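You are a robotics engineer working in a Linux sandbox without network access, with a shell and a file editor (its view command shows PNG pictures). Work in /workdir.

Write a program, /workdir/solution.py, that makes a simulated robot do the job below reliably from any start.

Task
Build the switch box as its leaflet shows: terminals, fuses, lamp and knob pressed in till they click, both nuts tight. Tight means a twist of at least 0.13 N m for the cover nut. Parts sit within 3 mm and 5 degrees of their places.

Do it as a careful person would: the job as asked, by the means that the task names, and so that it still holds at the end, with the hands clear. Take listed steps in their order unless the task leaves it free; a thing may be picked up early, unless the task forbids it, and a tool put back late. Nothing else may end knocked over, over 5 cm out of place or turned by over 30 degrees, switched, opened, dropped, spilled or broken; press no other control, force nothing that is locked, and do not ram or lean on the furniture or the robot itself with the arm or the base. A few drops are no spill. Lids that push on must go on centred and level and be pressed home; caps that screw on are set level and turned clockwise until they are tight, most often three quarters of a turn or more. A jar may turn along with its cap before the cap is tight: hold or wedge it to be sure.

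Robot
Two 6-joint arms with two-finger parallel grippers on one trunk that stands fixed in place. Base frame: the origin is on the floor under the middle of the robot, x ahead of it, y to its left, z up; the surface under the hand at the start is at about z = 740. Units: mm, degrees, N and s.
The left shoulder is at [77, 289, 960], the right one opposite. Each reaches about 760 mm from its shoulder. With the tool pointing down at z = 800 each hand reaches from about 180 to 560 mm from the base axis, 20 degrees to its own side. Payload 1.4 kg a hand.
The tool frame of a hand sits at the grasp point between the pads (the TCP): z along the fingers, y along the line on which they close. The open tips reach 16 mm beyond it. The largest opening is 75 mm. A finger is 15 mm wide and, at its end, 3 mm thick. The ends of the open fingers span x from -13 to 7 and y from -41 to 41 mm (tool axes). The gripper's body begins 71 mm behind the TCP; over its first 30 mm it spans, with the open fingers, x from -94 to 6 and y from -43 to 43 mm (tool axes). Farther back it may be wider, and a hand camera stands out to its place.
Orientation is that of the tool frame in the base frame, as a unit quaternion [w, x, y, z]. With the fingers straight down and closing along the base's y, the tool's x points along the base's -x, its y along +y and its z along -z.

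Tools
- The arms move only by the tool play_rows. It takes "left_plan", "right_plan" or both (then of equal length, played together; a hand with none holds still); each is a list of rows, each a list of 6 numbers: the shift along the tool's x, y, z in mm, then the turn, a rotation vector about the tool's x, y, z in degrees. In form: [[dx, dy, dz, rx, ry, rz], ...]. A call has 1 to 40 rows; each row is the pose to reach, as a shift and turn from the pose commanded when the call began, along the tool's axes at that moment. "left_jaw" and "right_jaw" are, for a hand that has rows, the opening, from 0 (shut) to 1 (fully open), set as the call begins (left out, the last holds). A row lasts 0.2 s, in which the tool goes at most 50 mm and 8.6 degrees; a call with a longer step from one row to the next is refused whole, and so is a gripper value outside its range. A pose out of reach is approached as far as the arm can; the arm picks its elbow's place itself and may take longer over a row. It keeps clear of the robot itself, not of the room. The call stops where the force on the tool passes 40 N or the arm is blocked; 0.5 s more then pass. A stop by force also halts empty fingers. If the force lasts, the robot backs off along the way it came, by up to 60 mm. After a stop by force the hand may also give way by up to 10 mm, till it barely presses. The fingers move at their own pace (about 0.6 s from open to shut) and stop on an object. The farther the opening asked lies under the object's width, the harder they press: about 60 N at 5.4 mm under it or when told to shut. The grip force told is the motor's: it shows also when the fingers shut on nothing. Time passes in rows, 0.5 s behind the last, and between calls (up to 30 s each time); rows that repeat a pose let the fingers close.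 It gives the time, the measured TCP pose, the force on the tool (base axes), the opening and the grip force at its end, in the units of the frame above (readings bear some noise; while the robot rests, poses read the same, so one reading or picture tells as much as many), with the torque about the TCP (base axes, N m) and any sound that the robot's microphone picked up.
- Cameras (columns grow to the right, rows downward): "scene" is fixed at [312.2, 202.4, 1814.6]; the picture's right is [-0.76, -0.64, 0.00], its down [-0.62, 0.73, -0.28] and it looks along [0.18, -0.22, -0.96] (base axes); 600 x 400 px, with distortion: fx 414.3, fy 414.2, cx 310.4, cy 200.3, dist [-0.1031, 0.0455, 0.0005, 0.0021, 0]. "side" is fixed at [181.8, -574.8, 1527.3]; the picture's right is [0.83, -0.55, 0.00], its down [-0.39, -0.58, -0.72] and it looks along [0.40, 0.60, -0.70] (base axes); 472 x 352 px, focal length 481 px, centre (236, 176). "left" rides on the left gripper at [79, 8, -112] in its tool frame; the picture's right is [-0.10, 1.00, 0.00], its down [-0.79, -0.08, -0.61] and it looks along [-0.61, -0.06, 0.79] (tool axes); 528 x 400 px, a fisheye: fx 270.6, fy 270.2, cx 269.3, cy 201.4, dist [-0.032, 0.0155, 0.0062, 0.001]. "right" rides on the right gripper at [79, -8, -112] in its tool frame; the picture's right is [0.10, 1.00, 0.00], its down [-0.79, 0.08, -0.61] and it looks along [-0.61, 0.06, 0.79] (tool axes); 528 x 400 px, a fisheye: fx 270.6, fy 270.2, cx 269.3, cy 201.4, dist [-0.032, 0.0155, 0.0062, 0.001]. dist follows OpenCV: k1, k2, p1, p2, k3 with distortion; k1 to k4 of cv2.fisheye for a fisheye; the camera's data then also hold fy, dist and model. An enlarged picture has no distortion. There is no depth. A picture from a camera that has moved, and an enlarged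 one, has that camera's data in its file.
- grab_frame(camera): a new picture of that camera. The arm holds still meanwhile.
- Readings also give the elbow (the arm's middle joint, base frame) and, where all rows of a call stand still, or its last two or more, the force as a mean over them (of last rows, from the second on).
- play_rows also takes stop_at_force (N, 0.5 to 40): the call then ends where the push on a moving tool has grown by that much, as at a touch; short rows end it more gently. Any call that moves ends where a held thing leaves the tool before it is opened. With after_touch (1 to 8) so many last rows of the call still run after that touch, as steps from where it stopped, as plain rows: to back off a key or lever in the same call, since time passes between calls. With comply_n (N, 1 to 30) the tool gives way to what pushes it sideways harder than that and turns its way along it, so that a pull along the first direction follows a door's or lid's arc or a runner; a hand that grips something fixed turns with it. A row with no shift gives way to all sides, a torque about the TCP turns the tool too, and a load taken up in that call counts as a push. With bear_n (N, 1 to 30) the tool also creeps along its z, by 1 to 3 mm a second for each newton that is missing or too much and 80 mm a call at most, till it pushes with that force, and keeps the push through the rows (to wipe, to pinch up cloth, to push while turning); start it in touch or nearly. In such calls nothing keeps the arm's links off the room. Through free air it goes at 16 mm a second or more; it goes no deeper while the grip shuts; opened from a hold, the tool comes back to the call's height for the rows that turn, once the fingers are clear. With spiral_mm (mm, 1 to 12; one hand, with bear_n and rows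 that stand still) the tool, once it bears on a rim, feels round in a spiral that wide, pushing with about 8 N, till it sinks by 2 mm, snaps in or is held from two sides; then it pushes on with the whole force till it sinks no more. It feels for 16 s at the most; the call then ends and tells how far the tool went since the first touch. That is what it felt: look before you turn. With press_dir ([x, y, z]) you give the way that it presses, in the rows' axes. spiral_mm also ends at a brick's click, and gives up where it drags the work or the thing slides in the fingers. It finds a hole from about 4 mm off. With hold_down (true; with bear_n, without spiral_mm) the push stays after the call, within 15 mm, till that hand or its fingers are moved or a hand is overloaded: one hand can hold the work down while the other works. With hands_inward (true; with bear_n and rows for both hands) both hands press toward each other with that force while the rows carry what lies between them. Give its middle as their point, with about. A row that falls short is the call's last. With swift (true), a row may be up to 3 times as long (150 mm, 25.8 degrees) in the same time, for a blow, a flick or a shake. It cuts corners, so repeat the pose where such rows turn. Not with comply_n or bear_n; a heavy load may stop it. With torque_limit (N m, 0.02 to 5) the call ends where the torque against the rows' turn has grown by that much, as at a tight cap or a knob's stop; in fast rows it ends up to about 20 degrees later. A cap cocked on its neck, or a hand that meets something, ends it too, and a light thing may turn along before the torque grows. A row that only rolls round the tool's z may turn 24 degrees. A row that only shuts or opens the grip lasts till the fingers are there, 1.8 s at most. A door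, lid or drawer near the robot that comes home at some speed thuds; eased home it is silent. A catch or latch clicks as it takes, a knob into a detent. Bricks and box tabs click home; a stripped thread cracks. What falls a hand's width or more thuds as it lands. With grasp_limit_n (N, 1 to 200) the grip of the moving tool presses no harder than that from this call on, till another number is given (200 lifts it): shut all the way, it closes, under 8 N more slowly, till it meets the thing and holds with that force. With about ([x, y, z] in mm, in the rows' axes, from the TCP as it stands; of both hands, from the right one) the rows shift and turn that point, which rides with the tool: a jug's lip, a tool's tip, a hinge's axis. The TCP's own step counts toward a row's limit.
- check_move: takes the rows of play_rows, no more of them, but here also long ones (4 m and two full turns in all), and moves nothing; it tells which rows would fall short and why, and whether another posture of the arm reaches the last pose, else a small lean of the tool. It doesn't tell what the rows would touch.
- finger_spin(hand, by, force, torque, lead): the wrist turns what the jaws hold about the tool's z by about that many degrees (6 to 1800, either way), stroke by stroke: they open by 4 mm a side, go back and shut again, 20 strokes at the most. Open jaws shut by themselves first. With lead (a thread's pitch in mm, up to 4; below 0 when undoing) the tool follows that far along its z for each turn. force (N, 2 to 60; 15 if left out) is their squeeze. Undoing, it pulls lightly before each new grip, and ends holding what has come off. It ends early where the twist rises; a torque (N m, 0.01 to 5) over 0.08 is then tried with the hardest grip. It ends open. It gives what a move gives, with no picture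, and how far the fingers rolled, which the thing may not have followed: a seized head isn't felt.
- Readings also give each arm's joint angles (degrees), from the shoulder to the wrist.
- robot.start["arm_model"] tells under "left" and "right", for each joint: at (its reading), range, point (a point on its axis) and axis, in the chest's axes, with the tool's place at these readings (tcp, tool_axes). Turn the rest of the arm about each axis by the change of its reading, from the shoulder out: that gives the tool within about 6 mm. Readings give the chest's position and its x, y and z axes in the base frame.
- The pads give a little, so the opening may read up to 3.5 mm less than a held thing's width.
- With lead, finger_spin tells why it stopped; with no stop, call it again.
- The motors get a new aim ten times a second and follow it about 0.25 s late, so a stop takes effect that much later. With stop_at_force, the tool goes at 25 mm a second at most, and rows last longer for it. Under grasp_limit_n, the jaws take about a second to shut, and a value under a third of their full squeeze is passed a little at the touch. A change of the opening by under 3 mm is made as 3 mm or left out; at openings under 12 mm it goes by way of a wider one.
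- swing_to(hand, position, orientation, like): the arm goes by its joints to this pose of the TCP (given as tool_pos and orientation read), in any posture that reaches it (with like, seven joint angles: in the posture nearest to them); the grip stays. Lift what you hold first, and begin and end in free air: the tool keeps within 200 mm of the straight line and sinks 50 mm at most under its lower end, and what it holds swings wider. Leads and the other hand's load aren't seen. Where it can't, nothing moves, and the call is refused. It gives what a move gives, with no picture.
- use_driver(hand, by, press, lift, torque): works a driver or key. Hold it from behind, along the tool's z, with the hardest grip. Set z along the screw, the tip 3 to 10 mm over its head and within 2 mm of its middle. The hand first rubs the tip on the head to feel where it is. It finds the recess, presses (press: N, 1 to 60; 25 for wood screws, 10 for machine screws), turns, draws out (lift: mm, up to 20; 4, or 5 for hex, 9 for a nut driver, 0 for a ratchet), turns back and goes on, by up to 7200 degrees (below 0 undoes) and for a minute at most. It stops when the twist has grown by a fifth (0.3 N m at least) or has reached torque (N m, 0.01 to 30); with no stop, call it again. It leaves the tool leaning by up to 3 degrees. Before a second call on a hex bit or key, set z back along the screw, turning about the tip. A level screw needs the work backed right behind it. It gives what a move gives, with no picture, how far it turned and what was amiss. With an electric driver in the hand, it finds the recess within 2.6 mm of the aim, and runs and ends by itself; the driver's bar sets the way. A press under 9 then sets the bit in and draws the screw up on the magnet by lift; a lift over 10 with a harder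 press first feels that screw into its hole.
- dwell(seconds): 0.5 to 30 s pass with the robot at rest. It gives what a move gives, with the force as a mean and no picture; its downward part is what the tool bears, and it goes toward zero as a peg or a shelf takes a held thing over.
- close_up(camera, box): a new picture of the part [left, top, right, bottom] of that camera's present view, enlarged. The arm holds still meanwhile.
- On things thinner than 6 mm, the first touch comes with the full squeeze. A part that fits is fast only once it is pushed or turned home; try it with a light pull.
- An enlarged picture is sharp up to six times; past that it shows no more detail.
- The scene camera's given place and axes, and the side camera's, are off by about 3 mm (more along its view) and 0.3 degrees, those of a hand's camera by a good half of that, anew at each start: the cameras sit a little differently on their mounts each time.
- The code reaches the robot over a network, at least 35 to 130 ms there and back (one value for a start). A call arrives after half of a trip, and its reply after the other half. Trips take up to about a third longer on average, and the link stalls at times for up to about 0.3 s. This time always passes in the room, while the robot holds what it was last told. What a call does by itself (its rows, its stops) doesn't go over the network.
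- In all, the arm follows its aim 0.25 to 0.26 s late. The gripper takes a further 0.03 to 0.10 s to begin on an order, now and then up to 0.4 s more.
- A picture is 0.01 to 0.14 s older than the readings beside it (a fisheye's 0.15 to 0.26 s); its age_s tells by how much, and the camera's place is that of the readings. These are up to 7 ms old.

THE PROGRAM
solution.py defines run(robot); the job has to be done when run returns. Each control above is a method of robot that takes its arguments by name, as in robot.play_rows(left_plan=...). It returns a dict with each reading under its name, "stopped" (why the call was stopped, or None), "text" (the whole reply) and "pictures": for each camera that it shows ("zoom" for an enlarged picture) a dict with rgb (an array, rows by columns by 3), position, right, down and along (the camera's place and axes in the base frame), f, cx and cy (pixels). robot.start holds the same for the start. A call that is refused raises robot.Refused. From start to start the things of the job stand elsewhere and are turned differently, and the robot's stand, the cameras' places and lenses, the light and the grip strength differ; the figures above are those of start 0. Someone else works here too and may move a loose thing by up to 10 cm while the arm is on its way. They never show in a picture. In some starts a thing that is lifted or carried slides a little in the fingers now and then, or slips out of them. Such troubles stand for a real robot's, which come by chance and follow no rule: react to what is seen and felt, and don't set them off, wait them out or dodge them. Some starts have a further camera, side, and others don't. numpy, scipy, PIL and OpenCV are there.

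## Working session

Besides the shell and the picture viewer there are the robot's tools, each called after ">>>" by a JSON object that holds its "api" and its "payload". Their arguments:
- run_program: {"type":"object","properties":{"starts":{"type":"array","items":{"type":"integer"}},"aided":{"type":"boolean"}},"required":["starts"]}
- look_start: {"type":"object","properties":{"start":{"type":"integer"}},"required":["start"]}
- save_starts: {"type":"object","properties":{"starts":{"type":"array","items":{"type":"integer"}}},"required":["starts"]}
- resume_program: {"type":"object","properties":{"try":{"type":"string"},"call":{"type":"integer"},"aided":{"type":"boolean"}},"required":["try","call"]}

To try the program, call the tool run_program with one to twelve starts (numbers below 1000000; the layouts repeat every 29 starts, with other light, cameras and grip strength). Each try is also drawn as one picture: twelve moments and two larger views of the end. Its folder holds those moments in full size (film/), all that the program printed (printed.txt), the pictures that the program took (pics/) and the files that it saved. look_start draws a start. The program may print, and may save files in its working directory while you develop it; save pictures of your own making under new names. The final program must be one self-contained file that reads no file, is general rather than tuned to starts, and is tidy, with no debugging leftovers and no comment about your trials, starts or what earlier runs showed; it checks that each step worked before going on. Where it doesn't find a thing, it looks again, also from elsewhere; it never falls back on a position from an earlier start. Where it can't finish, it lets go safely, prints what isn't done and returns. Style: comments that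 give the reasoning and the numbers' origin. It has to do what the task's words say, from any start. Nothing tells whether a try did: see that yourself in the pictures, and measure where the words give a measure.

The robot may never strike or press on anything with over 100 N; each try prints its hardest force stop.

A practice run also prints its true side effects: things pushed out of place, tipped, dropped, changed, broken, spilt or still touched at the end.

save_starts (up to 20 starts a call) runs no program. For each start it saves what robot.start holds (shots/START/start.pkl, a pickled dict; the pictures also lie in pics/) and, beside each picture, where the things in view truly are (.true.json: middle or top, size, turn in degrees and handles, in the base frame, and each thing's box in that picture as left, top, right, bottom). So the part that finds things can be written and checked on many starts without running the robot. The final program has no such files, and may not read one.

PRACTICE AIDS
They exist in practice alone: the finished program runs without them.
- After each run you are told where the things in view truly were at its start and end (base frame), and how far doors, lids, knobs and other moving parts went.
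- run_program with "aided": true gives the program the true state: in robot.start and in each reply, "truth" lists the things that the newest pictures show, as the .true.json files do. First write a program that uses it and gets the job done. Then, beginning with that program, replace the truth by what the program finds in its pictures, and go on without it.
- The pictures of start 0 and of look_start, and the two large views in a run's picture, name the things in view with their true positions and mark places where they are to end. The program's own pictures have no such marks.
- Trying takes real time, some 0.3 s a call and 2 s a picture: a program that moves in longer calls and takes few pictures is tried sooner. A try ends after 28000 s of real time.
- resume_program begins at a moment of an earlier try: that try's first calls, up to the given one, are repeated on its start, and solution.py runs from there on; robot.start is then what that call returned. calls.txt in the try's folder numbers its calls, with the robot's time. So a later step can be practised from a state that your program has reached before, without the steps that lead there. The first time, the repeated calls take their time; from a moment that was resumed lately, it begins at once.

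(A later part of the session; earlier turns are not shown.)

>>> {"api": "run_program", "payload": {"starts": [317,318,319,320,321,322,323,324,325,326]}}

```text
start 317: the program ran to its end; ended at 1690 s after 838 calls; force stops 0; side effects: none; picture: runs/073_start317/film.png
truly, at the start (base frame, mm): cable grommet middle [335.0, 53.0, 746.0], turned 47.0 degrees; cable grommet middle [517.0, 290.0, 765.0], turned -14.0 degrees; cover panel middle [606.0, 295.0, 776.0], turned -90.0 degrees; grey terminal middle [645.0, -81.0, 759.0], turned 138.0 degrees; blue terminal middle [324.0, -150.0, 747.0], turned -128.0 degrees; green terminal middle [471.0, -142.0, 759.0], turned -159.0 degrees; fuse carrier middle [544.0, -76.0, 761.0], turned 89.0 degrees; cover nut middle [457.0, 353.0, 759.0], turned 106.0 degrees; fuse carrier middle [602.0, -168.0, 761.0], turned 34.0 degrees; cover nut middle [365.0, -80.0, 759.0], turned -105.0 degrees; pilot lamp middle [556.0, -225.0, 768.0], turned 90.0 degrees; fluted knob middle [415.0, -166.0, 760.0], turned 5.0 degrees; switch box middle [521.0, 70.0, 781.0], turned -90.0 degrees; assembly board middle [521.0, 70.0, 752.0], turned -90.0 degrees
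truly, at the end (base frame, mm): cable grommet middle [489.0, -16.0, 781.0], turned -89.0 degrees; cable grommet middle [486.0, 165.0, 781.0], turned -89.0 degrees; cover panel middle [517.0, 74.0, 806.0], turned -89.0 degrees; grey terminal middle [532.0, 125.0, 771.0], turned 91.0 degrees; blue terminal middle [532.0, 108.0, 771.0], turned -89.0 degrees; green terminal middle [533.0, 91.0, 771.0], turned 91.0 degrees; fuse carrier middle [533.0, 59.0, 774.0], turned -89.0 degrees; cover nut middle [516.0, 151.0, 803.0], turned 165.0 degrees; fuse carrier middle [533.0, 29.0, 774.0], turned -89.0 degrees; cover nut middle [518.0, -1.0, 803.0], turned 168.0 degrees; pilot lamp middle [481.0, 34.0, 796.0], turned 76.0 degrees; fluted knob middle [480.0, 115.0, 804.0], turned 126.0 degrees; ear defenders middle [100.0, -800.0, 1001.0], turned 170.0 degrees; safety goggles middle [-100.0, -700.0, 997.0], turned -170.0 degrees; top tool cabinet drawer middle [-100.0, -667.0, 872.0], slid to 0.0 (shut 0.0, open 375.0); folded work shirt middle [489.0, 596.0, 769.0], turned -89.0 degrees
truly, parts that move: top tool cabinet drawer slides from 0 (shut) to 375 (open) mm: 0 at the start, 0 to 0 on the way, 0 at the end
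grey terminal: the grey terminal had to be shoved into the open
grey terminal: the fingers meet something at the grey terminal
grey terminal: the fingers meet something at the grey terminal
grey terminal: the grey terminal had to be shoved into the open
The switch box is built.

start 318: the program ran to its end; ended at 1338 s after 678 calls; force stops 0; side effects: none; picture: runs/073_start318/film.png
truly, at the start (base frame, mm): cable grommet middle [419.0, 164.0, 765.0], turned -141.0 degrees; cable grommet middle [429.0, 263.0, 765.0], turned -95.0 degrees; cover panel middle [606.0, 245.0, 776.0], turned -90.0 degrees; grey terminal middle [628.0, -145.0, 759.0], turned -120.0 degrees; blue terminal middle [528.0, -188.0, 759.0], turned 99.0 degrees; green terminal middle [388.0, -172.0, 759.0], turned -146.0 degrees; fuse carrier middle [328.0, -174.0, 749.0], turned -153.0 degrees; cover nut middle [488.0, 341.0, 759.0], turned 174.0 degrees; fuse carrier middle [585.0, -204.0, 761.0], turned -151.0 degrees; cover nut middle [391.0, -121.0, 759.0], turned 47.0 degrees; pilot lamp middle [556.0, -275.0, 768.0], turned 90.0 degrees; fluted knob middle [442.0, -168.0, 760.0], turned 157.0 degrees; switch box middle [521.0, 20.0, 781.0], turned -90.0 degrees; assembly board middle [521.0, 20.0, 752.0], turned -90.0 degrees
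truly, at the end (base frame, mm): cable grommet middle [489.0, 112.0, 781.0], turned -90.0 degrees; cable grommet middle [489.0, -68.0, 781.0], turned -90.0 degrees; cover panel middle [519.0, 22.0, 806.0], turned -90.0 degrees; grey terminal middle [535.0, 71.0, 771.0], turned 90.0 degrees; blue terminal middle [535.0, 54.0, 771.0], turned 90.0 degrees; green terminal middle [535.0, 37.0, 771.0], turned 90.0 degrees; fuse carrier middle [534.0, -25.0, 774.0], turned -90.0 degrees; cover nut middle [519.0, 97.0, 803.0], turned 38.0 degrees; fuse carrier middle [534.0, 5.0, 774.0], turned -90.0 degrees; cover nut middle [519.0, -55.0, 803.0], turned -22.0 degrees; pilot lamp middle [482.0, -18.0, 796.0], turned 120.0 degrees; fluted knob middle [483.0, 62.0, 804.0], turned 95.0 degrees; ear defenders middle [100.0, -850.0, 1001.0], turned 170.0 degrees; safety goggles middle [-100.0, -750.0, 997.0], turned -170.0 degrees; folded work shirt middle [489.0, 546.0, 769.0], turned -89.0 degrees; top tool cabinet drawer middle [-100.0, -717.0, 872.0], slid to 0.0 (shut 0.0, open 375.0)
truly, parts that move: top tool cabinet drawer slides from 0 (shut) to 375 (open) mm: 0 at the start, 0 to 0 on the way, 0 at the end
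The switch box is built.

start 319: the program ran to its end; ended at 1604 s after 752 calls; force stops 0; side effects: none; picture: runs/073_start319/film.png
truly, at the start (base frame, mm): cable grommet middle [409.0, 169.0, 765.0], turned -68.0 degrees; cable grommet middle [422.0, -48.0, 765.0], turned 11.0 degrees; cover panel middle [606.0, 295.0, 776.0], turned -90.0 degrees; grey terminal middle [641.0, -250.0, 759.0], turned -117.0 degrees; blue terminal middle [438.0, -164.0, 759.0], turned 101.0 degrees; green terminal middle [379.0, -141.0, 759.0], turned 58.0 degrees; fuse carrier middle [516.0, -104.0, 761.0], turned 165.0 degrees; cover nut middle [464.0, 378.0, 759.0], turned -103.0 degrees; fuse carrier middle [520.0, -161.0, 761.0], turned -3.0 degrees; cover nut middle [327.0, -132.0, 747.0], turned 103.0 degrees; pilot lamp middle [556.0, -225.0, 768.0], turned 90.0 degrees; fluted knob middle [614.0, -142.0, 760.0], turned 142.0 degrees; switch box middle [521.0, 70.0, 781.0], turned -90.0 degrees; assembly board middle [521.0, 70.0, 752.0], turned -90.0 degrees
truly, at the end (base frame, mm): cable grommet middle [489.0, 162.0, 781.0], turned -89.0 degrees; cable grommet middle [493.0, -18.0, 781.0], turned -88.0 degrees; cover panel middle [521.0, 74.0, 806.0], turned -88.0 degrees; grey terminal middle [536.0, 123.0, 771.0], turned 91.0 degrees; blue terminal middle [537.0, 106.0, 771.0], turned 91.0 degrees; green terminal middle [537.0, 89.0, 771.0], turned 92.0 degrees; fuse carrier middle [537.0, 57.0, 774.0], turned -89.0 degrees; cover nut middle [520.0, 149.0, 803.0], turned -46.0 degrees; fuse carrier middle [538.0, 27.0, 774.0], turned -89.0 degrees; cover nut middle [523.0, -3.0, 803.0], turned 9.0 degrees; pilot lamp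 middle [486.0, 33.0, 796.0], turned 53.0 degrees; fluted knob middle [485.0, 112.0, 804.0], turned 144.0 degrees; ear defenders middle [100.0, -800.0, 1001.0], turned 170.0 degrees; safety goggles middle [-100.0, -700.0, 997.0], turned -170.0 degrees; top tool cabinet drawer middle [-100.0, -667.0, 872.0], slid to 0.0 (shut 0.0, open 375.0); folded work shirt middle [490.0, 596.0, 769.0], turned -89.0 degrees
truly, parts that move: top tool cabinet drawer slides from 0 (shut) to 375 (open) mm: 0 at the start, 0 to 0 on the way, 0 at the end
green terminal: the green terminal is not where it was
green terminal: the green terminal is not where it was
The switch box is built.

start 320: the program ran to its end; ended at 1414 s after 737 calls; force stops 0; side effects: none; picture: runs/073_start320/film.png
truly, at the start (base frame, mm): cable grommet middle [494.0, 218.0, 765.0], turned -111.0 degrees; cable grommet middle [487.0, -108.0, 765.0], turned 166.0 degrees; cover panel middle [606.0, 245.0, 776.0], turned -90.0 degrees; grey terminal middle [640.0, -177.0, 759.0], turned 62.0 degrees; blue terminal middle [546.0, -185.0, 759.0], turned 94.0 degrees; green terminal middle [422.0, -142.0, 759.0], turned -159.0 degrees; fuse carrier middle [585.0, -126.0, 761.0], turned 180.0 degrees; cover nut middle [463.0, 361.0, 750.0], turned 178.0 degrees; fuse carrier middle [556.0, -215.0, 768.0], turned -90.0 degrees; cover nut middle [332.0, -143.0, 747.0], turned 8.0 degrees; pilot lamp middle [556.0, -275.0, 768.0], turned 90.0 degrees; fluted knob middle [434.0, -205.0, 760.0], turned -173.0 degrees; switch box middle [521.0, 20.0, 781.0], turned -90.0 degrees; assembly board middle [521.0, 20.0, 752.0], turned -90.0 degrees; ear defenders middle [100.0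, -850.0, 1001.0], turned 170.0 degrees; top tool cabinet drawer middle [-100.0, -717.0, 872.0], slid to 0.0 (shut 0.0, open 375.0)
truly, at the end (base frame, mm): cable grommet middle [491.0, 112.0, 781.0], turned -88.0 degrees; cable grommet middle [496.0, -69.0, 781.0], turned 92.0 degrees; cover panel middle [525.0, 23.0, 806.0], turned -88.0 degrees; grey terminal middle [539.0, 73.0, 771.0], turned 91.0 degrees; blue terminal middle [539.0, 56.0, 771.0], turned -88.0 degrees; green terminal middle [540.0, 39.0, 771.0], turned 91.0 degrees; fuse carrier middle [540.0, 7.0, 774.0], turned -88.0 degrees; cover nut middle [522.0, 98.0, 803.0], turned 38.0 degrees; fuse carrier middle [541.0, -23.0, 774.0], turned -88.0 degrees; cover nut middle [526.0, -54.0, 803.0], turned -63.0 degrees; pilot lamp middle [490.0, -18.0, 796.0], turned 85.0 degrees; fluted knob middle [487.0, 61.0, 804.0], turned 143.0 degrees; ear defenders middle [100.0, -850.0, 1001.0], turned 170.0 degrees; safety goggles middle [-100.0, -750.0, 997.0], turned -170.0 degrees; folded work shirt middle [489.0, 546.0, 769.0], turned -89.0 degrees; top tool cabinet drawer middle [-100.0, -717.0, 872.0], slid to 0.0 (shut 0.0, open 375.0)
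truly, parts that move: top tool cabinet drawer slides from 0 (shut) to 375 (open) mm: 0 at the start, 0 to 0 on the way, 0 at the end
grey terminal: stopped in row 5 (right hand): the held thing left the tool; the commanded pose is now the measured one
The switch box is built.

start 321: the program ran to its end; ended at 1496 s after 774 calls; force stops 0; side effects: none; picture: runs/073_start321/film.png
truly, at the start (base frame, mm): cable grommet middle [394.0, -19.0, 765.0], turned 154.0 degrees; cable grommet middle [345.0, -109.0, 758.0], turned -95.0 degrees; cover panel middle [606.0, 145.0, 776.0], turned -90.0 degrees; grey terminal middle [421.0, -334.0, 759.0], turned 127.0 degrees; blue terminal middle [480.0, -244.0, 759.0], turned -5.0 degrees; green terminal middle [396.0, -263.0, 759.0], turned -87.0 degrees; fuse carrier middle [538.0, -283.0, 761.0], turned 79.0 degrees; cover nut middle [431.0, 230.0, 759.0], turned 105.0 degrees; fuse carrier middle [604.0, -318.0, 761.0], turned -141.0 degrees; cover nut middle [491.0, -315.0, 759.0], turned 90.0 degrees; pilot lamp middle [556.0, -375.0, 768.0], turned 90.0 degrees; fluted knob middle [362.0, -302.0, 760.0], turned 64.0 degrees; folded work shirt middle [489.0, 446.0, 769.0], turned -89.0 degrees; folded work shirt middle [506.0, 451.0, 749.0], turned -91.0 degrees; switch box middle [521.0, -80.0, 781.0], turned -90.0 degrees; assembly board middle [521.0, -80.0, 752.0], turned -90.0 degrees
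truly, at the end (base frame, mm): cable grommet middle [494.0, 12.0, 781.0], turned 91.0 degrees; cable grommet middle [494.0, -169.0, 781.0], turned 90.0 degrees; cover panel middle [525.0, -78.0, 806.0], turned -90.0 degrees; grey terminal middle [540.0, -28.0, 771.0], turned -90.0 degrees; blue terminal middle [540.0, -45.0, 771.0], turned -90.0 degrees; green terminal middle [540.0, -62.0, 771.0], turned -90.0 degrees; fuse carrier middle [540.0, -94.0, 774.0], turned -90.0 degrees; cover nut middle [524.0, -2.0, 803.0], turned 151.0 degrees; fuse carrier middle [540.0, -124.0, 774.0], turned -90.0 degrees; cover nut middle [524.0, -154.0, 803.0], turned 5.0 degrees; pilot lamp middle [489.0, -118.0, 796.0], turned -82.0 degrees; fluted knob middle [488.0, -38.0, 804.0], turned -41.0 degrees; folded work shirt middle [489.0, 446.0, 769.0], turned -89.0 degrees; folded work shirt middle [506.0, 451.0, 749.0], turned -91.0 degrees
green terminal: the green terminal is not where it was
The switch box is built.

start 322: the program ran to its end; ended at 1177 s after 598 calls; force stops 0; side effects: none; picture: runs/073_start322/film.png
truly, at the start (base frame, mm): cable grommet middle [471.0, 172.0, 765.0], turned -2.0 degrees; cable grommet middle [565.0, -158.0, 765.0], turned -100.0 degrees; cover panel middle [606.0, 195.0, 776.0], turned -90.0 degrees; grey terminal middle [487.0, -350.0, 759.0], turned -125.0 degrees; blue terminal middle [354.0, -269.0, 756.0], turned -180.0 degrees; green terminal middle [366.0, -182.0, 759.0], turned 146.0 degrees; fuse carrier middle [610.0, -203.0, 761.0], turned 141.0 degrees; cover nut middle [432.0, 271.0, 759.0], turned 7.0 degrees; fuse carrier middle [556.0, -265.0, 768.0], turned -90.0 degrees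; cover nut middle [468.0, -200.0, 759.0], turned 168.0 degrees; pilot lamp middle [556.0, -325.0, 768.0], turned 90.0 degrees; fluted knob middle [437.0, -247.0, 760.0], turned 0.0 degrees; switch box middle [521.0, -30.0, 781.0], turned -90.0 degrees; assembly board middle [521.0, -30.0, 752.0], turned -90.0 degrees
truly, at the end (base frame, mm): cable grommet middle [493.0, 60.0, 781.0], turned 90.0 degrees; cable grommet middle [492.0, -121.0, 781.0], turned -91.0 degrees; cover panel middle [523.0, -32.0, 806.0], turned -91.0 degrees; grey terminal middle [539.0, 19.0, 771.0], turned -90.0 degrees; blue terminal middle [539.0, 2.0, 771.0], turned 89.0 degrees; green terminal middle [539.0, -15.0, 771.0], turned -89.0 degrees; fuse carrier middle [538.0, -47.0, 774.0], turned -91.0 degrees; cover nut middle [523.0, 45.0, 803.0], turned 75.0 degrees; fuse carrier middle [538.0, -77.0, 774.0], turned -91.0 degrees; cover nut middle [522.0, -107.0, 803.0], turned 75.0 degrees; pilot lamp middle [487.0, -71.0, 796.0], turned 127.0 degrees; fluted knob middle [487.0, 9.0, 804.0], turned -120.0 degrees; folded work shirt middle [490.0, 496.0, 769.0], turned -89.0 degrees; ear defenders middle [100.0, -900.0, 1001.0], turned 170.0 degrees; folded work shirt middle [507.0, 501.0, 749.0], turned -91.0 degrees; safety goggles middle [-100.0, -800.0, 997.0], turned -170.0 degrees
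The switch box is built.

start 323: the program ran to its end; ended at 1346 s after 658 calls; force stops 0; side effects: none; picture: runs/073_start323/film.png
truly, at the start (base frame, mm): cable grommet middle [433.0, 115.0, 765.0], turned 141.0 degrees; cable grommet middle [484.0, 311.0, 765.0], turned -60.0 degrees; cover panel middle [606.0, 295.0, 776.0], turned -90.0 degrees; grey terminal middle [624.0, -101.0, 759.0], turned -156.0 degrees; blue terminal middle [332.0, -158.0, 747.0], turned 170.0 degrees; green terminal middle [433.0, -144.0, 759.0], turned 75.0 degrees; fuse carrier middle [556.0, -105.0, 768.0], turned -90.0 degrees; cover nut middle [389.0, 342.0, 759.0], turned -80.0 degrees; fuse carrier middle [491.0, -138.0, 761.0], turned 89.0 degrees; cover nut middle [345.0, -87.0, 751.0], turned 86.0 degrees; pilot lamp middle [556.0, -225.0, 768.0], turned 90.0 degrees; fluted knob middle [381.0, -160.0, 760.0], turned -9.0 degrees; switch box middle [521.0, 70.0, 781.0], turned -90.0 degrees; assembly board middle [521.0, 70.0, 752.0], turned -90.0 degrees
truly, at the end (base frame, mm): cable grommet middle [491.0, 163.0, 781.0], turned 90.0 degrees; cable grommet middle [492.0, -18.0, 781.0], turned -90.0 degrees; cover panel middle [521.0, 73.0, 806.0], turned -90.0 degrees; grey terminal middle [537.0, 123.0, 771.0], turned 90.0 degrees; blue terminal middle [537.0, 106.0, 771.0], turned -89.0 degrees; green terminal middle [538.0, 89.0, 771.0], turned 90.0 degrees; fuse carrier middle [537.0, 57.0, 774.0], turned -90.0 degrees; cover nut middle [521.0, 149.0, 803.0], turned -20.0 degrees; fuse carrier middle [537.0, 27.0, 774.0], turned -90.0 degrees; cover nut middle [522.0, -3.0, 803.0], turned -176.0 degrees; pilot lamp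 middle [485.0, 33.0, 796.0], turned 52.0 degrees; fluted knob middle [485.0, 113.0, 804.0], turned -53.0 degrees; ear defenders middle [100.0, -800.0, 1001.0], turned 170.0 degrees; safety goggles middle [-100.0, -700.0, 997.0], turned -170.0 degrees; top tool cabinet drawer middle [-100.0, -667.0, 872.0], slid to 0.0 (shut 0.0, open 375.0); folded work shirt middle [489.0, 596.0, 769.0], turned -89.0 degrees
truly, parts that move: top tool cabinet drawer slides from 0 (shut) to 375 (open) mm: 0 at the start, 0 to 0 on the way, 0 at the end
The switch box is built.

start 324: the program ran to its end; ended at 1248 s after 623 calls; force stops 0; side effects: none; picture: runs/073_start324/film.png
truly, at the start (base frame, mm): cable grommet middle [409.0, -7.0, 765.0], turned -76.0 degrees; cable grommet middle [440.0, 126.0, 765.0], turned 72.0 degrees; cover panel middle [606.0, 195.0, 776.0], turned -90.0 degrees; grey terminal middle [647.0, -292.0, 759.0], turned 33.0 degrees; blue terminal middle [421.0, -270.0, 766.0], turned -90.0 degrees; green terminal middle [448.0, -197.0, 759.0], turned 89.0 degrees; fuse carrier middle [559.0, -173.0, 761.0], turned -89.0 degrees; cover nut middle [407.0, 285.0, 759.0], turned -71.0 degrees; fuse carrier middle [556.0, -265.0, 768.0], turned -90.0 degrees; cover nut middle [343.0, -273.0, 747.0], turned -23.0 degrees; pilot lamp middle [556.0, -325.0, 768.0], turned 90.0 degrees; fluted knob middle [479.0, -266.0, 760.0], turned 68.0 degrees; switch box middle [521.0, -30.0, 781.0], turned -90.0 degrees; assembly board middle [521.0, -30.0, 752.0], turned -90.0 degrees
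truly, at the end (base frame, mm): cable grommet middle [485.0, -120.0, 781.0], turned -92.0 degrees; cable grommet middle [491.0, 61.0, 781.0], turned 88.0 degrees; cover panel middle [517.0, -31.0, 806.0], turned -92.0 degrees; grey terminal middle [536.0, 19.0, 771.0], turned -92.0 degrees; blue terminal middle [535.0, 2.0, 771.0], turned -92.0 degrees; green terminal middle [535.0, -15.0, 771.0], turned -92.0 degrees; fuse carrier middle [533.0, -47.0, 774.0], turned -92.0 degrees; cover nut middle [521.0, 46.0, 803.0], turned -18.0 degrees; fuse carrier middle [532.0, -77.0, 774.0], turned -92.0 degrees; cover nut middle [515.0, -106.0, 803.0], turned -35.0 degrees; pilot lamp middle [480.0, -70.0, 796.0], turned 125.0 degrees; fluted knob middle [484.0, 11.0, 804.0], turned 21.0 degrees; folded work shirt middle [490.0, 496.0, 769.0], turned -89.0 degrees; ear defenders middle [100.0, -900.0, 1001.0], turned 170.0 degrees; folded work shirt middle [507.0, 501.0, 749.0], turned -91.0 degrees; safety goggles middle [-100.0, -800.0, 997.0], turned -170.0 degrees
The switch box is built.

start 325: the program ran to its end; ended at 1397 s after 708 calls; force stops 0; side effects: none; picture: runs/073_start325/film.png
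truly, at the start (base frame, mm): cable grommet middle [346.0, 192.0, 758.0], turned 78.0 degrees; cable grommet middle [405.0, 42.0, 765.0], turned -13.0 degrees; cover panel middle [606.0, 345.0, 776.0], turned -90.0 degrees; grey terminal middle [652.0, -164.0, 759.0], turned 35.0 degrees; blue terminal middle [421.0, -120.0, 766.0], turned -90.0 degrees; green terminal middle [397.0, -58.0, 759.0], turned 12.0 degrees; fuse carrier middle [556.0, -55.0, 768.0], turned -90.0 degrees; cover nut middle [491.0, 405.0, 759.0], turned 90.0 degrees; fuse carrier middle [341.0, -119.0, 755.0], turned -168.0 degrees; cover nut middle [499.0, -122.0, 759.0], turned 52.0 degrees; pilot lamp middle [556.0, -175.0, 768.0], turned 90.0 degrees; fluted knob middle [618.0, -87.0, 760.0], turned 63.0 degrees; switch box middle [521.0, 120.0, 781.0], turned -90.0 degrees; assembly board middle [521.0, 120.0, 752.0], turned -90.0 degrees
truly, at the end (base frame, mm): cable grommet middle [492.0, 209.0, 781.0], turned -89.0 degrees; cable grommet middle [496.0, 30.0, 781.0], turned 91.0 degrees; cover panel middle [525.0, 120.0, 806.0], turned -89.0 degrees; grey terminal middle [540.0, 170.0, 771.0], turned 92.0 degrees; blue terminal middle [540.0, 153.0, 771.0], turned -89.0 degrees; green terminal middle [540.0, 136.0, 771.0], turned 91.0 degrees; fuse carrier middle [541.0, 104.0, 774.0], turned -89.0 degrees; cover nut middle [523.0, 196.0, 803.0], turned 164.0 degrees; fuse carrier middle [541.0, 74.0, 774.0], turned -89.0 degrees; cover nut middle [526.0, 44.0, 803.0], turned 44.0 degrees; pilot lamp middle [490.0, 79.0, 796.0], turned 73.0 degrees; fluted knob middle [488.0, 159.0, 804.0], turned 49.0 degrees; ear defenders middle [100.0, -750.0, 1001.0], turned 170.0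 degrees; safety goggles middle [-100.0, -650.0, 997.0], turned -170.0 degrees; top tool cabinet drawer middle [-100.0, -617.0, 872.0], slid to 0.0 (shut 0.0, open 375.0); second tool cabinet drawer middle [-100.0, -617.0, 779.0], slid to 0.0 (shut 0.0, open 375.0)
truly, parts that move: top tool cabinet drawer slides from 0 (shut) to 375 (open) mm: 0 at the start, 0 to 0 on the way, 0 at the end; second tool cabinet drawer slides from 0 (shut) to 375 (open) mm: 0 at the start, 0 to 0 on the way, 0 at the end
green terminal: the fingers do not get the green terminal
fuse carrier: the fingers do not get the fuse carrier
The switch box is built.

start 326: the program ran to its end; ended at 1414 s after 699 calls; force stops 0; side effects: none; picture: runs/073_start326/film.png
truly, at the start (base frame, mm): cable grommet middle [420.0, -89.0, 765.0], turned 88.0 degrees; cable grommet middle [610.0, -25.0, 765.0], turned -106.0 degrees; cover panel middle [606.0, 195.0, 776.0], turned -90.0 degrees; grey terminal middle [632.0, -354.0, 759.0], turned 170.0 degrees; blue terminal middle [333.0, -273.0, 747.0], turned -78.0 degrees; green terminal middle [441.0, -193.0, 759.0], turned -173.0 degrees; fuse carrier middle [396.0, -194.0, 761.0], turned 39.0 degrees; cover nut middle [449.0, 274.0, 759.0], turned -145.0 degrees; fuse carrier middle [603.0, -259.0, 761.0], turned 111.0 degrees; cover nut middle [345.0, -189.0, 747.0], turned 87.0 degrees; pilot lamp middle [556.0, -325.0, 768.0], turned 90.0 degrees; fluted knob middle [488.0, -200.0, 760.0], turned 90.0 degrees; folded work shirt middle [490.0, 496.0, 769.0], turned -89.0 degrees; folded work shirt middle [507.0, 501.0, 749.0], turned -91.0 degrees; switch box middle [521.0, -30.0, 781.0], turned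 -90.0 degrees; assembly board middle [521.0, -30.0, 752.0], turned -90.0 degrees
truly, at the end (base frame, mm): cable grommet middle [491.0, -121.0, 781.0], turned 90.0 degrees; cable grommet middle [491.0, 59.0, 781.0], turned -90.0 degrees; cover panel middle [521.0, -31.0, 806.0], turned -90.0 degrees; grey terminal middle [537.0, 20.0, 771.0], turned -90.0 degrees; blue terminal middle [537.0, 3.0, 771.0], turned 90.0 degrees; green terminal middle [537.0, -14.0, 771.0], turned -90.0 degrees; fuse carrier middle [537.0, -46.0, 774.0], turned -90.0 degrees; cover nut middle [522.0, 46.0, 803.0], turned -94.0 degrees; fuse carrier middle [537.0, -76.0, 774.0], turned -90.0 degrees; cover nut middle [521.0, -106.0, 803.0], turned 84.0 degrees; pilot lamp middle [484.0, -71.0, 796.0], turned -83.0 degrees; fluted knob middle [485.0, 10.0, 804.0], turned -76.0 degrees; ear defenders middle [100.0, -900.0, 1001.0], turned 170.0 degrees; folded work shirt middle [490.0, 496.0, 769.0], turned -89.0 degrees; safety goggles middle [-100.0, -800.0, 997.0], turned -170.0 degrees; folded work shirt middle [507.0, 501.0, 749.0], turned -91.0 degrees
green terminal: the fingers do not get the green terminal
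cable grommet: the fingers meet something at the cable grommet
The switch box is built.
```

```bash
cd /workdir; cat tmp/sheet.py | head -30; ls runs/073_start317/film; sed -n 1,80p solution.py
```

```text
"""sheet.py RUN lo hi [cell] : contact sheet of a run's pictures -> tmp/m.png"""
import sys,glob
from PIL import Image, ImageDraw
run,lo,hi=sys.argv[1],int(sys.argv[2]),int(sys.argv[3]);c=int(sys.argv[4]) if len(sys.argv)>4 else 200
fs=sorted(glob.glob(f'/workdir/runs/{run}/pics/*.png'),key=lambda f:int(f.split('/')[-1].split('_')[0]))
import json
num=lambda f:int(f.split('/')[-1].split('_')[0])
fs=[f for f in fs if lo<=num(f)<=hi and json.load(open(f[:-3]+'json'))['position'][2]<1500]
n=1600//c
W=Image.new('RGB',(n*c,((len(fs)+n-1)//n)*c))
for i,f in enumerate(fs):
    im=Image.open(f).convert('RGB');im.thumbnail((c,c));ImageDraw.Draw(im).text((2,2),str(num(f)),fill='yellow');W.paste(im,((i%n)*c,(i//n)*c))
W.save('/workdir/tmp/m.png');print(len(fs))
00_0s.png
01_58s.png
02_119s.png
03_177s.png
04_268s.png
05_406s.png
06_550s.png
07_854s.png
08_1003s.png
09_1174s.png
10_1448s.png
11_1690s.png
"""Builds the switch box as its leaflet shows, with two soft arms and their cameras.

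The parts are found by their colours and edges in the scene camera's picture. The readings of the arms are
some millimetres and degrees off, so each hand learns where it truly is from pictures of the box. A planner
picks the hand and grasp for each part, and lays the part down to take it anew where one grasp won't do.
Each part is lined up by sight, pressed or screwed home, and looked at before the next one is fetched.
"""
import functools
import itertools

import cv2
import numpy as np
from scipy.spatial import ConvexHull
from scipy.spatial.transform import Rotation

# ----------------------------------------------------------------------------------------------------
# Geometry. Poses are 4 x 4 matrices, lengths are in mm and angles in degrees.
# ----------------------------------------------------------------------------------------------------

X, Y, Z = np.eye(3)


def rot(vector):
    """The rotation matrix of a rotation vector."""
    return cv2.Rodrigues(np.radians(np.asarray(vector, float)))[0]


def rvec(R):
    return Rotation.from_matrix(R[:3, :3]).as_rotvec(degrees=True)


def frame(R=np.eye(3), p=(0, 0, 0)):
    T = np.eye(4)
    T[:3, :3], T[:3, 3] = R, p
    return T


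def shift(p):
    return frame(p=p)


def turn(vector, about=(0, 0, 0)):
    R = rot(vector)
    return frame(R, about - R @ about)


def inv(T):
    return frame(T[:3, :3].T, -T[:3, :3].T @ T[:3, 3])


def apply(T, points):
    return np.asarray(points, float) @ T[:3, :3].T + T[:3, 3]


def twist(v):
    """A pose from a shift and a rotation vector."""
    return frame(rot(v[3:]), v[:3])


def untwist(T):
    return np.r_[T[:3, 3], rvec(T)]


def norm(v):
    return np.linalg.norm(v, axis=-1)


def unit(v):
    v = np.asarray(v, float)
    return v / np.maximum(norm(v), 1e-9)[..., None]


def angle(a, b):
    return np.degrees(np.arccos(np.clip(unit(a) @ unit(b), -1, 1)))


def heading(v):
    return np.degrees(np.arctan2(v[1], v[0]))
```

View /workdir/runs/073_start320/film.png

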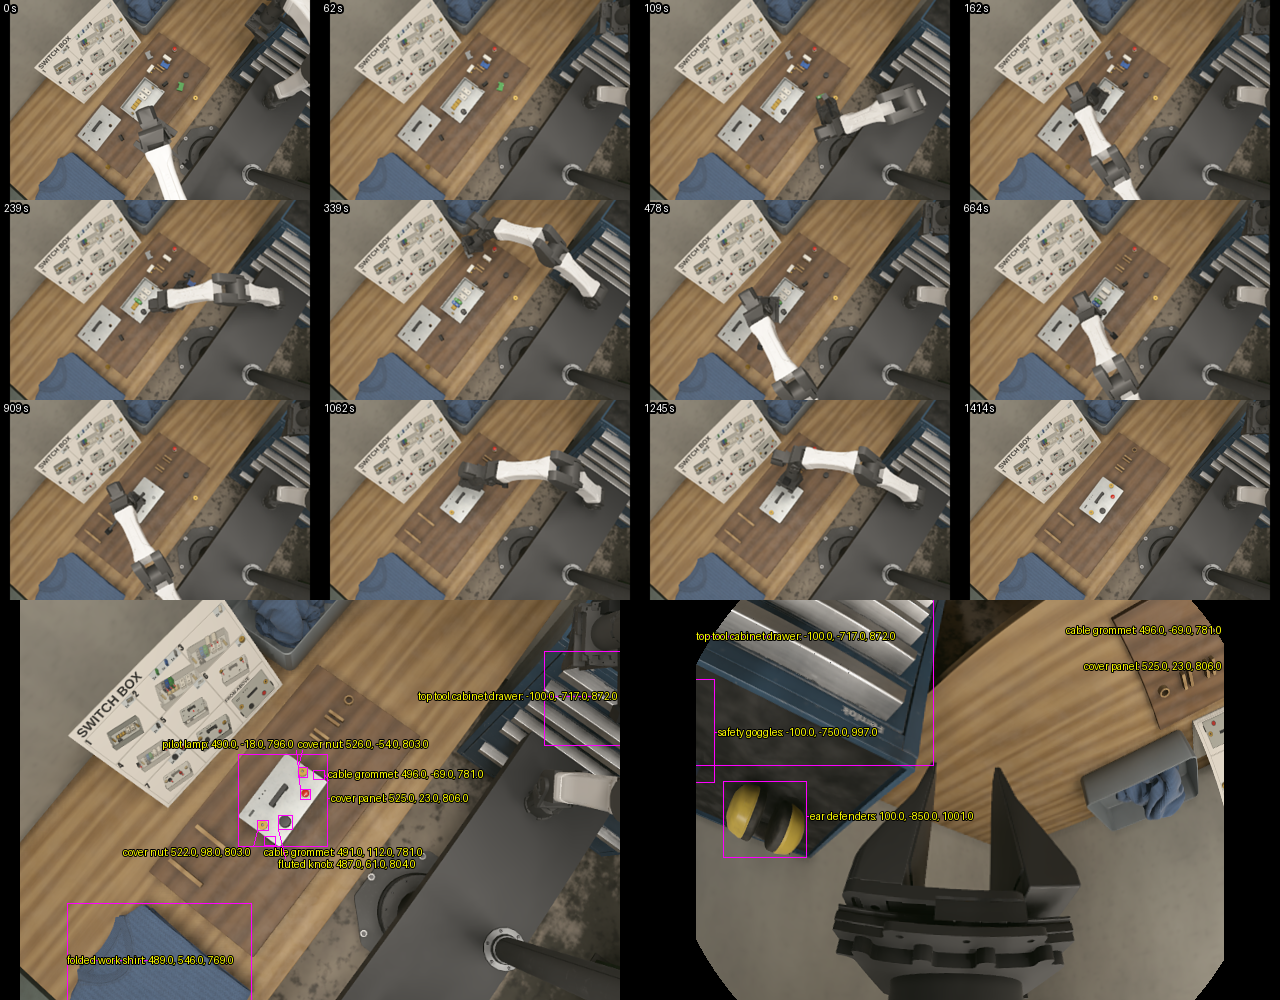

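```bash
cd /workdir; grep -n -i -E "trial|\btry\b|tries|\bstarts?\b|earlier|\brun[s]?\b|debug|todo|layout|practi|truth|seed" solution.py | grep -E '#|"""' | cut -c1-170; echo ----; python3 - <<'E'
import ast,re
src=open('solution.py').read();t=ast.parse(src)
defs=[n.name for n in ast.walk(t) if isinstance(n,(ast.FunctionDef,ast.ClassDef))]
for n in t.body:
    if isinstance(n,ast.Assign):
        defs+=[x.id for tg in n.targets for x in ast.walk(tg) if isinstance(x,ast.Name)]
print('unused:',[d for d in defs if len(re.findall(r'\b'+d+r'\b',src))<2])
attrs={n.attr for n in ast.walk(t) if isinstance(n,ast.Attribute) and isinstance(n.ctx,ast.Store)}
loads={n.attr for n in ast.walk(t) if isinstance(n,ast.Attribute) and isinstance(n.ctx,ast.Load)}
print('attrs never read:',attrs-loads)
print('longest line',max(map(len,src.splitlines())))
print([l.strip() for l in src.splitlines() if 'print(' in l])
E
```

```text
94:# Kinematics, with the link lengths of robot.start["arm_model"]. The joints are taken as azimuth,
766:# and by LAG seconds of its speed; a joint at rest starts only when the aim leads by KICK more, and it
911:            # A call's rows turn by less than half a turn, so that their rotation vectors run on smoothly.
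1226:    """A part is taken at `start` and put at `end`.
1324:        if seat.tight is not None:      # a picture errs most along the line of sight, so that should run across the tight way
1447:    """For each grasp of a nut on its stud, the longest clockwise stroke that the arm can follow: start, degrees."""
2042:        """How far aside to try the part, in turn. A picture errs most along the line of sight."""
2173:        It is run down by a grip so light that the fingers slip on it before the box would turn along."""
----
unused: []
attrs never read: {'squeeze', 'torque', 'force'}
longest line 144
["print('%s: %s' % (name, trouble))", 'print(trouble)', 'print(trouble)', "print('Not done: ' + ', '.join(undone) if undone else 'The switch box is built.')"]
```

```bash
cd /workdir; sed -n 80,420p solution.py
```

```text
def between(A, B, share):
    return frame(A[:3, :3] @ rot(share * rvec(inv(A) @ B)), A[:3, 3] + share * (B - A)[:3, 3])


def rectangle(x0, x1, y0, y1, cut=0.0):
    """The outline of a rectangle, its corners cut off by `cut`."""
    if not cut:
        return [(x0, y0), (x1, y0), (x1, y1), (x0, y1)]
    return [(x0 + cut, y0), (x1 - cut, y0), (x1, y0 + cut), (x1, y1 - cut),
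            (x1 - cut, y1), (x0 + cut, y1), (x0, y1 - cut), (x0, y0 + cut)]


# ----------------------------------------------------------------------------------------------------
# Kinematics, with the link lengths of robot.start["arm_model"]. The joints are taken as azimuth,
# shoulder, elbow, wrist pitch, wrist yaw and roll, with the same signs for both arms.
# ----------------------------------------------------------------------------------------------------

SIDE = {'left': 1, 'right': -1}
BASE = {hand: np.array([60.0, 300.0 * side, 960.0]) for hand, side in SIDE.items()}
SHOULDER_OUT, UPPER_ARM, FOREARM, WRIST = 20.0, 264.0, np.array([245.0, 0.0, 60.0]), 74.0
TCP = np.array([44.0, 0.0, 166.3])             # from the wrist's middle, in the tool's axes
CAMERA = np.array([79.0, 0.0, -112.0])         # from the TCP, give or take 8 mm to the side
DOWN = np.diag([-1.0, 1.0, -1.0])              # the tool's axes with the fingers straight down
# The arm model's ranges, cut to the room ahead. The arm is straight at an elbow of 14 and stops following at 27.
JOINT_LOW = np.array([-100, -60, 27, -88, -88, -118.0])
JOINT_HIGH = np.array([100, 110, 158, 88, 88, 118.0])


def chain(hand, q):
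    """The tool's pose, and a point on each joint's axis with that axis."""
    R = rot(Z * q[0])
    points, axes = [BASE[hand]], [Z]
    for link, bend in ((X * SHOULDER_OUT, q[1]), (Z * UPPER_ARM, q[2] - 90), (FOREARM, q[3] - 90)):
        points.append(points[-1] + R @ link)
        axes.append(R[:, 1])
        R = R @ rot(Y * bend)
    points += [points[-1] - R[:, 2] * WRIST] * 2
    axes.append(R[:, 0])
    R = R @ rot(X * q[4])
    axes.append(R[:, 2])
    R = R @ rot(Z * q[5]) @ DOWN
    return frame(R, points[-1] + R @ TCP), np.array(points), np.array(axes)


def fk(hand, q):
    return chain(hand, q)[0]


def jacobian(hand, q, point=(0, 0, 0)):
    """Shift of a point of the tool and turn of the tool, in the base's axes, for a degree of each joint."""
    T, points, axes = chain(hand, q)
    return np.vstack([np.radians(np.cross(axes, apply(T, point) - points)).T, axes.T])


def ik(hand, T):
    """The joints for one tool pose or an array of them. Out of reach, the elbow comes out straight."""
    R = T[..., :3, :3]
    wrist = T[..., :3, 3] - R @ TCP - BASE[hand]
    azimuth = np.arctan2(wrist[..., 1], wrist[..., 0])
    c, s = np.cos(azimuth)[..., None], np.sin(azimuth)[..., None]
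    R = R @ DOWN
    out, across = c * R[..., 0, :] + s * R[..., 1, :], c * R[..., 1, :] - s * R[..., 0, :]
    pitch = np.arctan2(out[..., 2], R[..., 2, 2])
    x = norm(wrist[..., :2]) - SHOULDER_OUT + WRIST * np.sin(pitch)
    z = wrist[..., 2] + WRIST * np.cos(pitch)
    fore = norm(FOREARM)
    bend = np.arccos(np.clip((x * x + z * z - UPPER_ARM ** 2 - fore ** 2) / (2 * UPPER_ARM * fore), -1, 1))
    shoulder = np.arctan2(x, z) - np.arctan2(fore * np.sin(bend), UPPER_ARM + fore * np.cos(bend))
    elbow = bend + np.arctan2(FOREARM[2], FOREARM[0])
    yaw, roll = np.arcsin(np.clip(-across[..., 2], -1, 1)), np.arctan2(across[..., 0], across[..., 1])
    return np.degrees(np.stack([azimuth, shoulder, elbow, np.pi + pitch - shoulder - elbow, yaw, roll], axis=-1))


def joint_room(q):
    """How far the nearest joint is from its limit. Near straight, the elbow's degrees are worth less."""
    return np.minimum((q - JOINT_LOW) * [1, 1, 0.3, 1, 1, 1], JOINT_HIGH - q).min(axis=-1)


def trunk_room(T):
    """How far the camera and the wrist keep from the trunk, in about the degrees that it takes them to get there.

    The robot holds the camera at an x of 200 and the wrist at 185; the readings may be 10 mm off."""
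    camera, wrist = (T[..., 0, :] @ np.r_[point, 1] for point in (CAMERA, -TCP))
    return np.minimum(camera - 210, wrist - 195) / 4


def pointing(p, yaw=0.0, lean=0.0):
    """A tool pose: fingers down, then leaning away from the robot and turned about the vertical."""
    return frame(rot(Z * yaw) @ rot(-Y * lean) @ DOWN, p)


def weight_torques(hand, q):
    """Rough torques (N m) of the links' weights on the joints; only their pattern matters."""
    T, points, axes = chain(hand, q)
    masses = np.array([0, 1.2, 1.0, 0.45, 0.4, 0.7])
    middles = np.vstack([(points[:5] + points[1:]) / 2, points[5] + T[:3, 2] * 75])
    return np.array([np.cross(masses[j:] @ (middles[j:] - points[j]), -Z * 9.81e-3) @ axes[j] for j in range(6)])


def adjoint(T):
    """Takes a twist in the frame T into the frame that T is given in."""
    R = T[:3, :3]
    return np.block([[R, np.radians(np.cross(T[:3, 3], R.T)).T], [np.zeros((3, 3)), R]])


def spread_in(T, deviations):
    """The covariance, in a part's frame, of a twist with these deviations in the frame T (given in the part's)."""
    return adjoint(T) @ np.diag(np.square(deviations)) @ adjoint(T).T


# ----------------------------------------------------------------------------------------------------
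# Shapes
# ----------------------------------------------------------------------------------------------------


class Shape:
    """A thing as convex solids (to hide and to collide) and as edges (to be found in pictures)."""

    def __init__(self, step):
        self.step = step
        self.hulls, self.rods, self.soft, self.rounding, self.tones = [], [], [], {}, {}
        self.points, self.tangents = np.zeros((0, 3)), np.zeros((0, 3))

    def paint(self, tone):
        """Gives the solid that was added last a colour of its own."""
        self.tones[len(self.hulls) - 1] = tone

    def add_edge(self, points, tangents):
        self.points = np.vstack([self.points, points])
        self.tangents = np.vstack([self.tangents, tangents])

    def line(self, *corners):
        for a, b in zip(np.array(corners[:-1], float), np.array(corners[1:], float)):
            n = max(1, round(norm(b - a) / self.step - 0.13))
            self.add_edge(a + np.outer((np.arange(n) + 0.5) / n, b - a), np.tile(unit(b - a), (n, 1)))

    def circle(self, x, y, z, r):
        a = np.linspace(0, 2 * np.pi, max(12, int(2 * np.pi * r / self.step)), endpoint=False)
        self.add_edge(np.c_[x + r * np.cos(a), y + r * np.sin(a), z + 0 * a], np.c_[-np.sin(a), np.cos(a), 0 * a])

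    def prism(self, outline, axis, low, high, edges='lhs'):
        """A convex outline drawn out along an axis, with edges at its (l)ow end, (h)igh end and (s)ides."""
        ends = [np.insert(np.array(outline, float), axis, v, axis=1) for v in (low, high)]
        self.hulls.append(np.vstack(ends))
        for key, ring in zip('lh', ends):
            if key in edges:
                self.line(*ring, ring[0])
        if 's' in edges:
            for a, b in zip(*ends):
                self.line(a, b)

    def block(self, x0, x1, y0, y1, z0, z1, edges='lhs', cut=0.0):
        self.prism(rectangle(x0, x1, y0, y1, cut), 2, z0, z1, edges)

    def soft_block(self, low, high, r):
        """A block whose edges are rounded with radius r."""
        self.block(*np.c_[low, high].ravel(), '')
        self.rounding[len(self.hulls) - 1] = 0.35 * r
        middle, half, axes = np.add(low, high) / 2, np.subtract(high, low) / 2 - r, np.eye(3)
        for k, a, b in itertools.product(range(3), (-1, 1), (-1, 1)):
            a, b = a * axes[k - 1], b * axes[k - 2]
            for t in np.linspace(-half[k], half[k], round(2 * half[k] / self.step - 0.13) + 2)[1:-1]:
                self.soft.append([middle + (a + b) * half + t * axes[k], axes[k], a * r, b * r])

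    def rod(self, x, y, r, z0, z1, edges='lhs', ribs=0.0):
        """A rod along z. Ribs stand out by so much, and make its outline wider."""
        a = np.arange(12) * np.pi / 6
        self.prism(np.c_[x + r * np.cos(a), y + r * np.sin(a)], 2, z0, z1, '')
        for key, z in zip('lh', (z0, z1)):
            if key in edges:
                self.circle(x, y, z, r)
        if 's' in edges:
            self.rods.append((x, y, r + ribs, z0, z1))

    def dome(self, r, z0, z1, rounding):
        """A rod round the z axis whose upper edge is rounded."""
        self.rods.append((0, 0, r, z0, z1 - rounding))
        outs = np.array([rot(Z * a) @ X for a in np.arange(0, 360, 360 / int(2 * np.pi * r / self.step))])
        self.soft += [[out * (r - rounding) + Z * (z1 - rounding), np.cross(Z, out), out * rounding, Z * rounding]
                      for out in outs]
        rings = ((r, z0), (r, z1 - rounding), (r - 0.3 * rounding, z1 - 0.3 * rounding), (r - rounding, z1))
        self.hulls.append(np.array([rot(Z * a) @ (x, 0, z) for x, z in rings for a in range(0, 360, 30)]))

    def done(self):
        faces = [np.unique(ConvexHull(h).equations.round(5), axis=0) for h in self.hulls]
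        most = max(len(f) for f in faces)
        self.planes = np.array([np.vstack([f] + [f[:1]] * (most - len(f))) for f in faces], np.float32)
        self.rounding = np.array([[self.rounding.get(i, 0)] for i in range(len(faces))], np.float32)
        self.corners = np.vstack(self.hulls)
        self.low, self.high = self.corners.min(axis=0), self.corners.max(axis=0)
        self.soft = np.reshape(self.soft, (-1, 4, 3))
        return self

    def edges(self, eye, shading):
        """Points and tangents of all edges, with the outlines of round parts as seen from `eye`."""
        points, tangents = [self.points], [self.tangents]
        if len(self.soft):
            # A rounded edge shows where the view grazes it; a tight one also by its shading, between two faces.
            core, along, a, b = self.soft.transpose(1, 0, 2)
            facing = [((eye - core - n) * n).sum(axis=1) > 0 for n in (a, b)]
            graze = unit(np.cross(along, eye - core))
            graze *= np.sign((graze * (a + b)).sum(axis=1, keepdims=True))
            out = np.where((facing[0] != facing[1])[:, None], graze, unit(a + b) * (shading & (norm(a) < 2))[:, None])
            points.append(core + out * norm(a)[:, None])
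            tangents.append(along)
        for x, y, r, z0, z1 in self.rods:
            n = max(2, round((z1 - z0) / self.step - 0.13))
            z = z0 + (np.arange(n) + 0.5) / n * (z1 - z0)
            toward = np.arctan2(eye[1] - y, eye[0] - x)
            aside = np.arccos(r / max(np.hypot(eye[0] - x, eye[1] - y), r))
            for a in (toward - aside, toward + aside):
                points.append(np.c_[x + r * np.cos(a) + 0 * z, y + r * np.sin(a) + 0 * z, z])
                tangents.append(np.tile(Z, (n, 1)))
        return np.vstack(points), np.vstack(tangents)

    def hides(self, points, eye, grow=-0.12):
        """Which points the solids, grown by `grow`, hide from `eye`."""
        normal, offset = self.planes[..., :3], self.planes[..., 3] + self.rounding - np.float32(grow)
        start = (normal @ eye.astype(np.float32) + offset)[..., None]
        rate = normal @ (points - eye).astype(np.float32).T
        t = -start / np.where(np.abs(rate) < 1e-6, np.float32(1e-6), rate)
        enter = np.where(rate <= -1e-6, t, 0).max(axis=1)
        leave = np.where(rate > -1e-6, t, 1).min(axis=1)
        return (enter < np.minimum(leave, 1)).any(axis=0)

    def distance(self, points):
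        """Each point's distance from the nearest solid (below 0 inside; too small off corners)."""
        heights = self.planes[..., :3] @ np.asarray(points, np.float32).T + self.planes[..., 3:]
        return heights.max(axis=1).min(axis=0)

    def top(self, points):
        """The height of the highest solid over or under each point (-inf beside them all)."""
        sides = self.planes[..., :2] @ np.asarray(points, np.float32)[:, :2].T + self.planes[..., 3:]
        up = self.planes[..., 2:3]
        z = np.where(up > 0.01, -sides / np.maximum(up, 0.01), np.inf).min(axis=1)
        return np.where((sides + up * z[:, None]).max(axis=1) < 0.05, z, -np.inf).max(axis=0)

    def skin(self):
        """Points on the solids' edges, at most 4 mm apart."""
        pairs = [h[list(pair)] for h in self.hulls for face in ConvexHull(h).simplices
                 for pair in itertools.combinations(face, 2)]
        points = np.vstack([np.linspace(a, b, int(norm(b - a) / 4) + 2) for a, b in pairs])
        return points[np.unique((points / 2).round(), axis=0, return_index=True)[1]]


# ----------------------------------------------------------------------------------------------------
# The things. All sizes were measured in enlarged pictures. The box's frame has its origin on the board
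# under the box's middle; the switch is at its -x side and the rail at its +y end.
# ----------------------------------------------------------------------------------------------------

RIM, COVER_TOP, STUD_TOP, SHAFT_TOP = 42.0, 44.5, 58.0, 55.0
RAIL_X, RAIL_TOP, HOLDER_TOP = 15.95, 11.0, 18.0
SLOTS, HOLDERS, STUDS = (16.0, 33.0, 50.0), (-15.9, -45.9), (76.0, -76.0)     # their y
NOTCH_X, NOTCH_Y, NOTCH_FLOOR = -30.0, 90.0, 20.0
SHAFT, LAMP_HOLE = (-36.0, 40.0), (-36.0, -40.0)
BOARD, BOARD_HALF = 12.0, np.array([160.0, 330.0])      # its thickness, and half its size round the box
NESTS, NEST_TOP = [(35.0, -175.0), (35.0, -235.0)], 12.0      # pairs of bars on which a fuse can stand
LAMP_RING, COVER_REST = (35.0, -295.0), (85.0, 225.0)


def box_shape():
    s = Shape(2.0)
    for m in (1, -1):
        s.block(m * 58.9, m * 56, -91.5, 91.5, 0, RIM, '')
        s.line((m * 58.9, -91.5, RIM), (m * 58.9, 91.5, RIM))
        for z in (4.3, RIM):
            s.line((m * 56, -88.5, z), (m * 56, 88.5, z))
        s.line((-56, m * 88.5, 4.3), (56, m * 88.5, 4.3))
        for z in (1.1, 3.6):        # the base plate
            s.line((-59, m * 91.6, z), (59, m * 91.6, z))
            s.line((m * 59, -91.6, z), (m * 59, 91.6, z))
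        for corner, notch in ((-58.9, NOTCH_X - 11), (58.9, NOTCH_X + 11)):
            s.block(corner, notch, m * 91.5, m * 88.5, 0, RIM, '')
            for y, x in ((m * 91.5, corner), (m * 88.5, corner * 56 / 59)):
                s.line((x, y, RIM), (notch, y, RIM), (notch, y, NOTCH_FLOOR), (NOTCH_X, y, NOTCH_FLOOR))
            s.line((corner, m * 91.5, 4), (corner, m * 91.5, RIM))
        s.block(NOTCH_X - 11, NOTCH_X + 11, m * 91.5, m * 88.5, 0, NOTCH_FLOOR, '')
    s.block(-58.9, 58.9, -91.5, 91.5, 0, 4.3, '')
    for y in STUDS:
        s.rod(0, y, 4.85, 4, RIM)
        s.paint('brass')
        s.rod(0, y, 2.85, RIM, STUD_TOP - 1, 's')
        s.circle(0, y, STUD_TOP, 1.9)
    s.rod(*SHAFT, 12.8, 4, 35.85)
    s.paint('dark')
    s.rod(*SHAFT, 3.0, 36, SHAFT_TOP - 1, 's')
    s.circle(*SHAFT, SHAFT_TOP + 0.2, 1.8)
    for y in HOLDERS:
        s.block(RAIL_X - 22.9, RAIL_X + 22.9, y - 10.85, y + 10.85, 4.6, HOLDER_TOP, 'lh', 2.0)
        for m in (1, -1):
            s.circle(RAIL_X + m * 12, y, HOLDER_TOP, 3.35)
    s.block(RAIL_X - 11, RAIL_X + 11, 4, 61.9, 4, RAIL_TOP, 'h')
    s.paint('brass')
    for y in 7.5 + 17 * np.arange(4):       # the dividers between the terminals' slots
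        s.prism([(y - 0.65, RAIL_TOP), (y + 0.65, RAIL_TOP), (y + 0.65, 17), (y, 19.1), (y - 0.65, 17)],
                0, RAIL_X - 11, RAIL_X + 11, '')
        s.paint('dark')
        s.line((RAIL_X - 11, y, 19.1), (RAIL_X + 11, y, 19.1))
        for m in (1, -1):
            s.line(*[(RAIL_X + x, y + m * 0.65, z) for x, z in ((-11, 17), (-11, RAIL_TOP), (11, RAIL_TOP), (11, 17))])
    return s.done()


def fixtures_shape():
    """What stands fixed on the board beside the box."""
    s = Shape(1.5)
    for (x, y), m in itertools.product(NESTS, (1, -1)):
        s.block(x - 21, x + 21, y + m * 4.5, y + m * 11.5, 0, NEST_TOP)
    for a in range(0, 360, 45):
        s.prism([np.add(LAMP_RING, rot(Z * b)[:2, 0] * r) for b, r in ((a, 9), (a, 12.5), (a + 45, 12.5), (a + 45, 9))],
                2, 0, 11.5, '')
    s.block(*np.add(np.repeat(COVER_REST, 2), (-58, 58, -70, 70)), 0, NEST_TOP, '')
    return s.done()


def ground_shape():
    """The board and the table under it."""
    s = Shape(8.0)
    s.block(*np.c_[-BOARD_HALF, BOARD_HALF].ravel(), -BOARD, 0, 'h')
    s.block(-600, 600, -900, 900, -BOARD - 50, -BOARD, '')
    return s.done()


def surroundings_shape(ends):
    """Room that is left to other things: all behind the board, and a low layer off these ends (1: left, -1: right)."""
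    s = Shape(8.0)
    x, y = BOARD_HALF
    s.block(x + 35, 600, -900, 900, -BOARD, 300, '')
    for m in ends:
        s.block(-x - 40, 600, m * (y + 60), m * 900, -BOARD, 30, '')
    return s.done()


# A part's frame has its origin in the part's middle and stands as the part does in the finished box.
def terminal_shape():
    s = Shape(1.3)
    s.soft_block((-20, -7, -8), (20, 7, 14), 0.8)
    for m in (1, -1):
        s.prism([(m * 20, -8), (m * 20, -14), (m * 13.4, -14), (m * 11.3, -10.9), (m * 11.3, -8)], 1, -7, 7)
```

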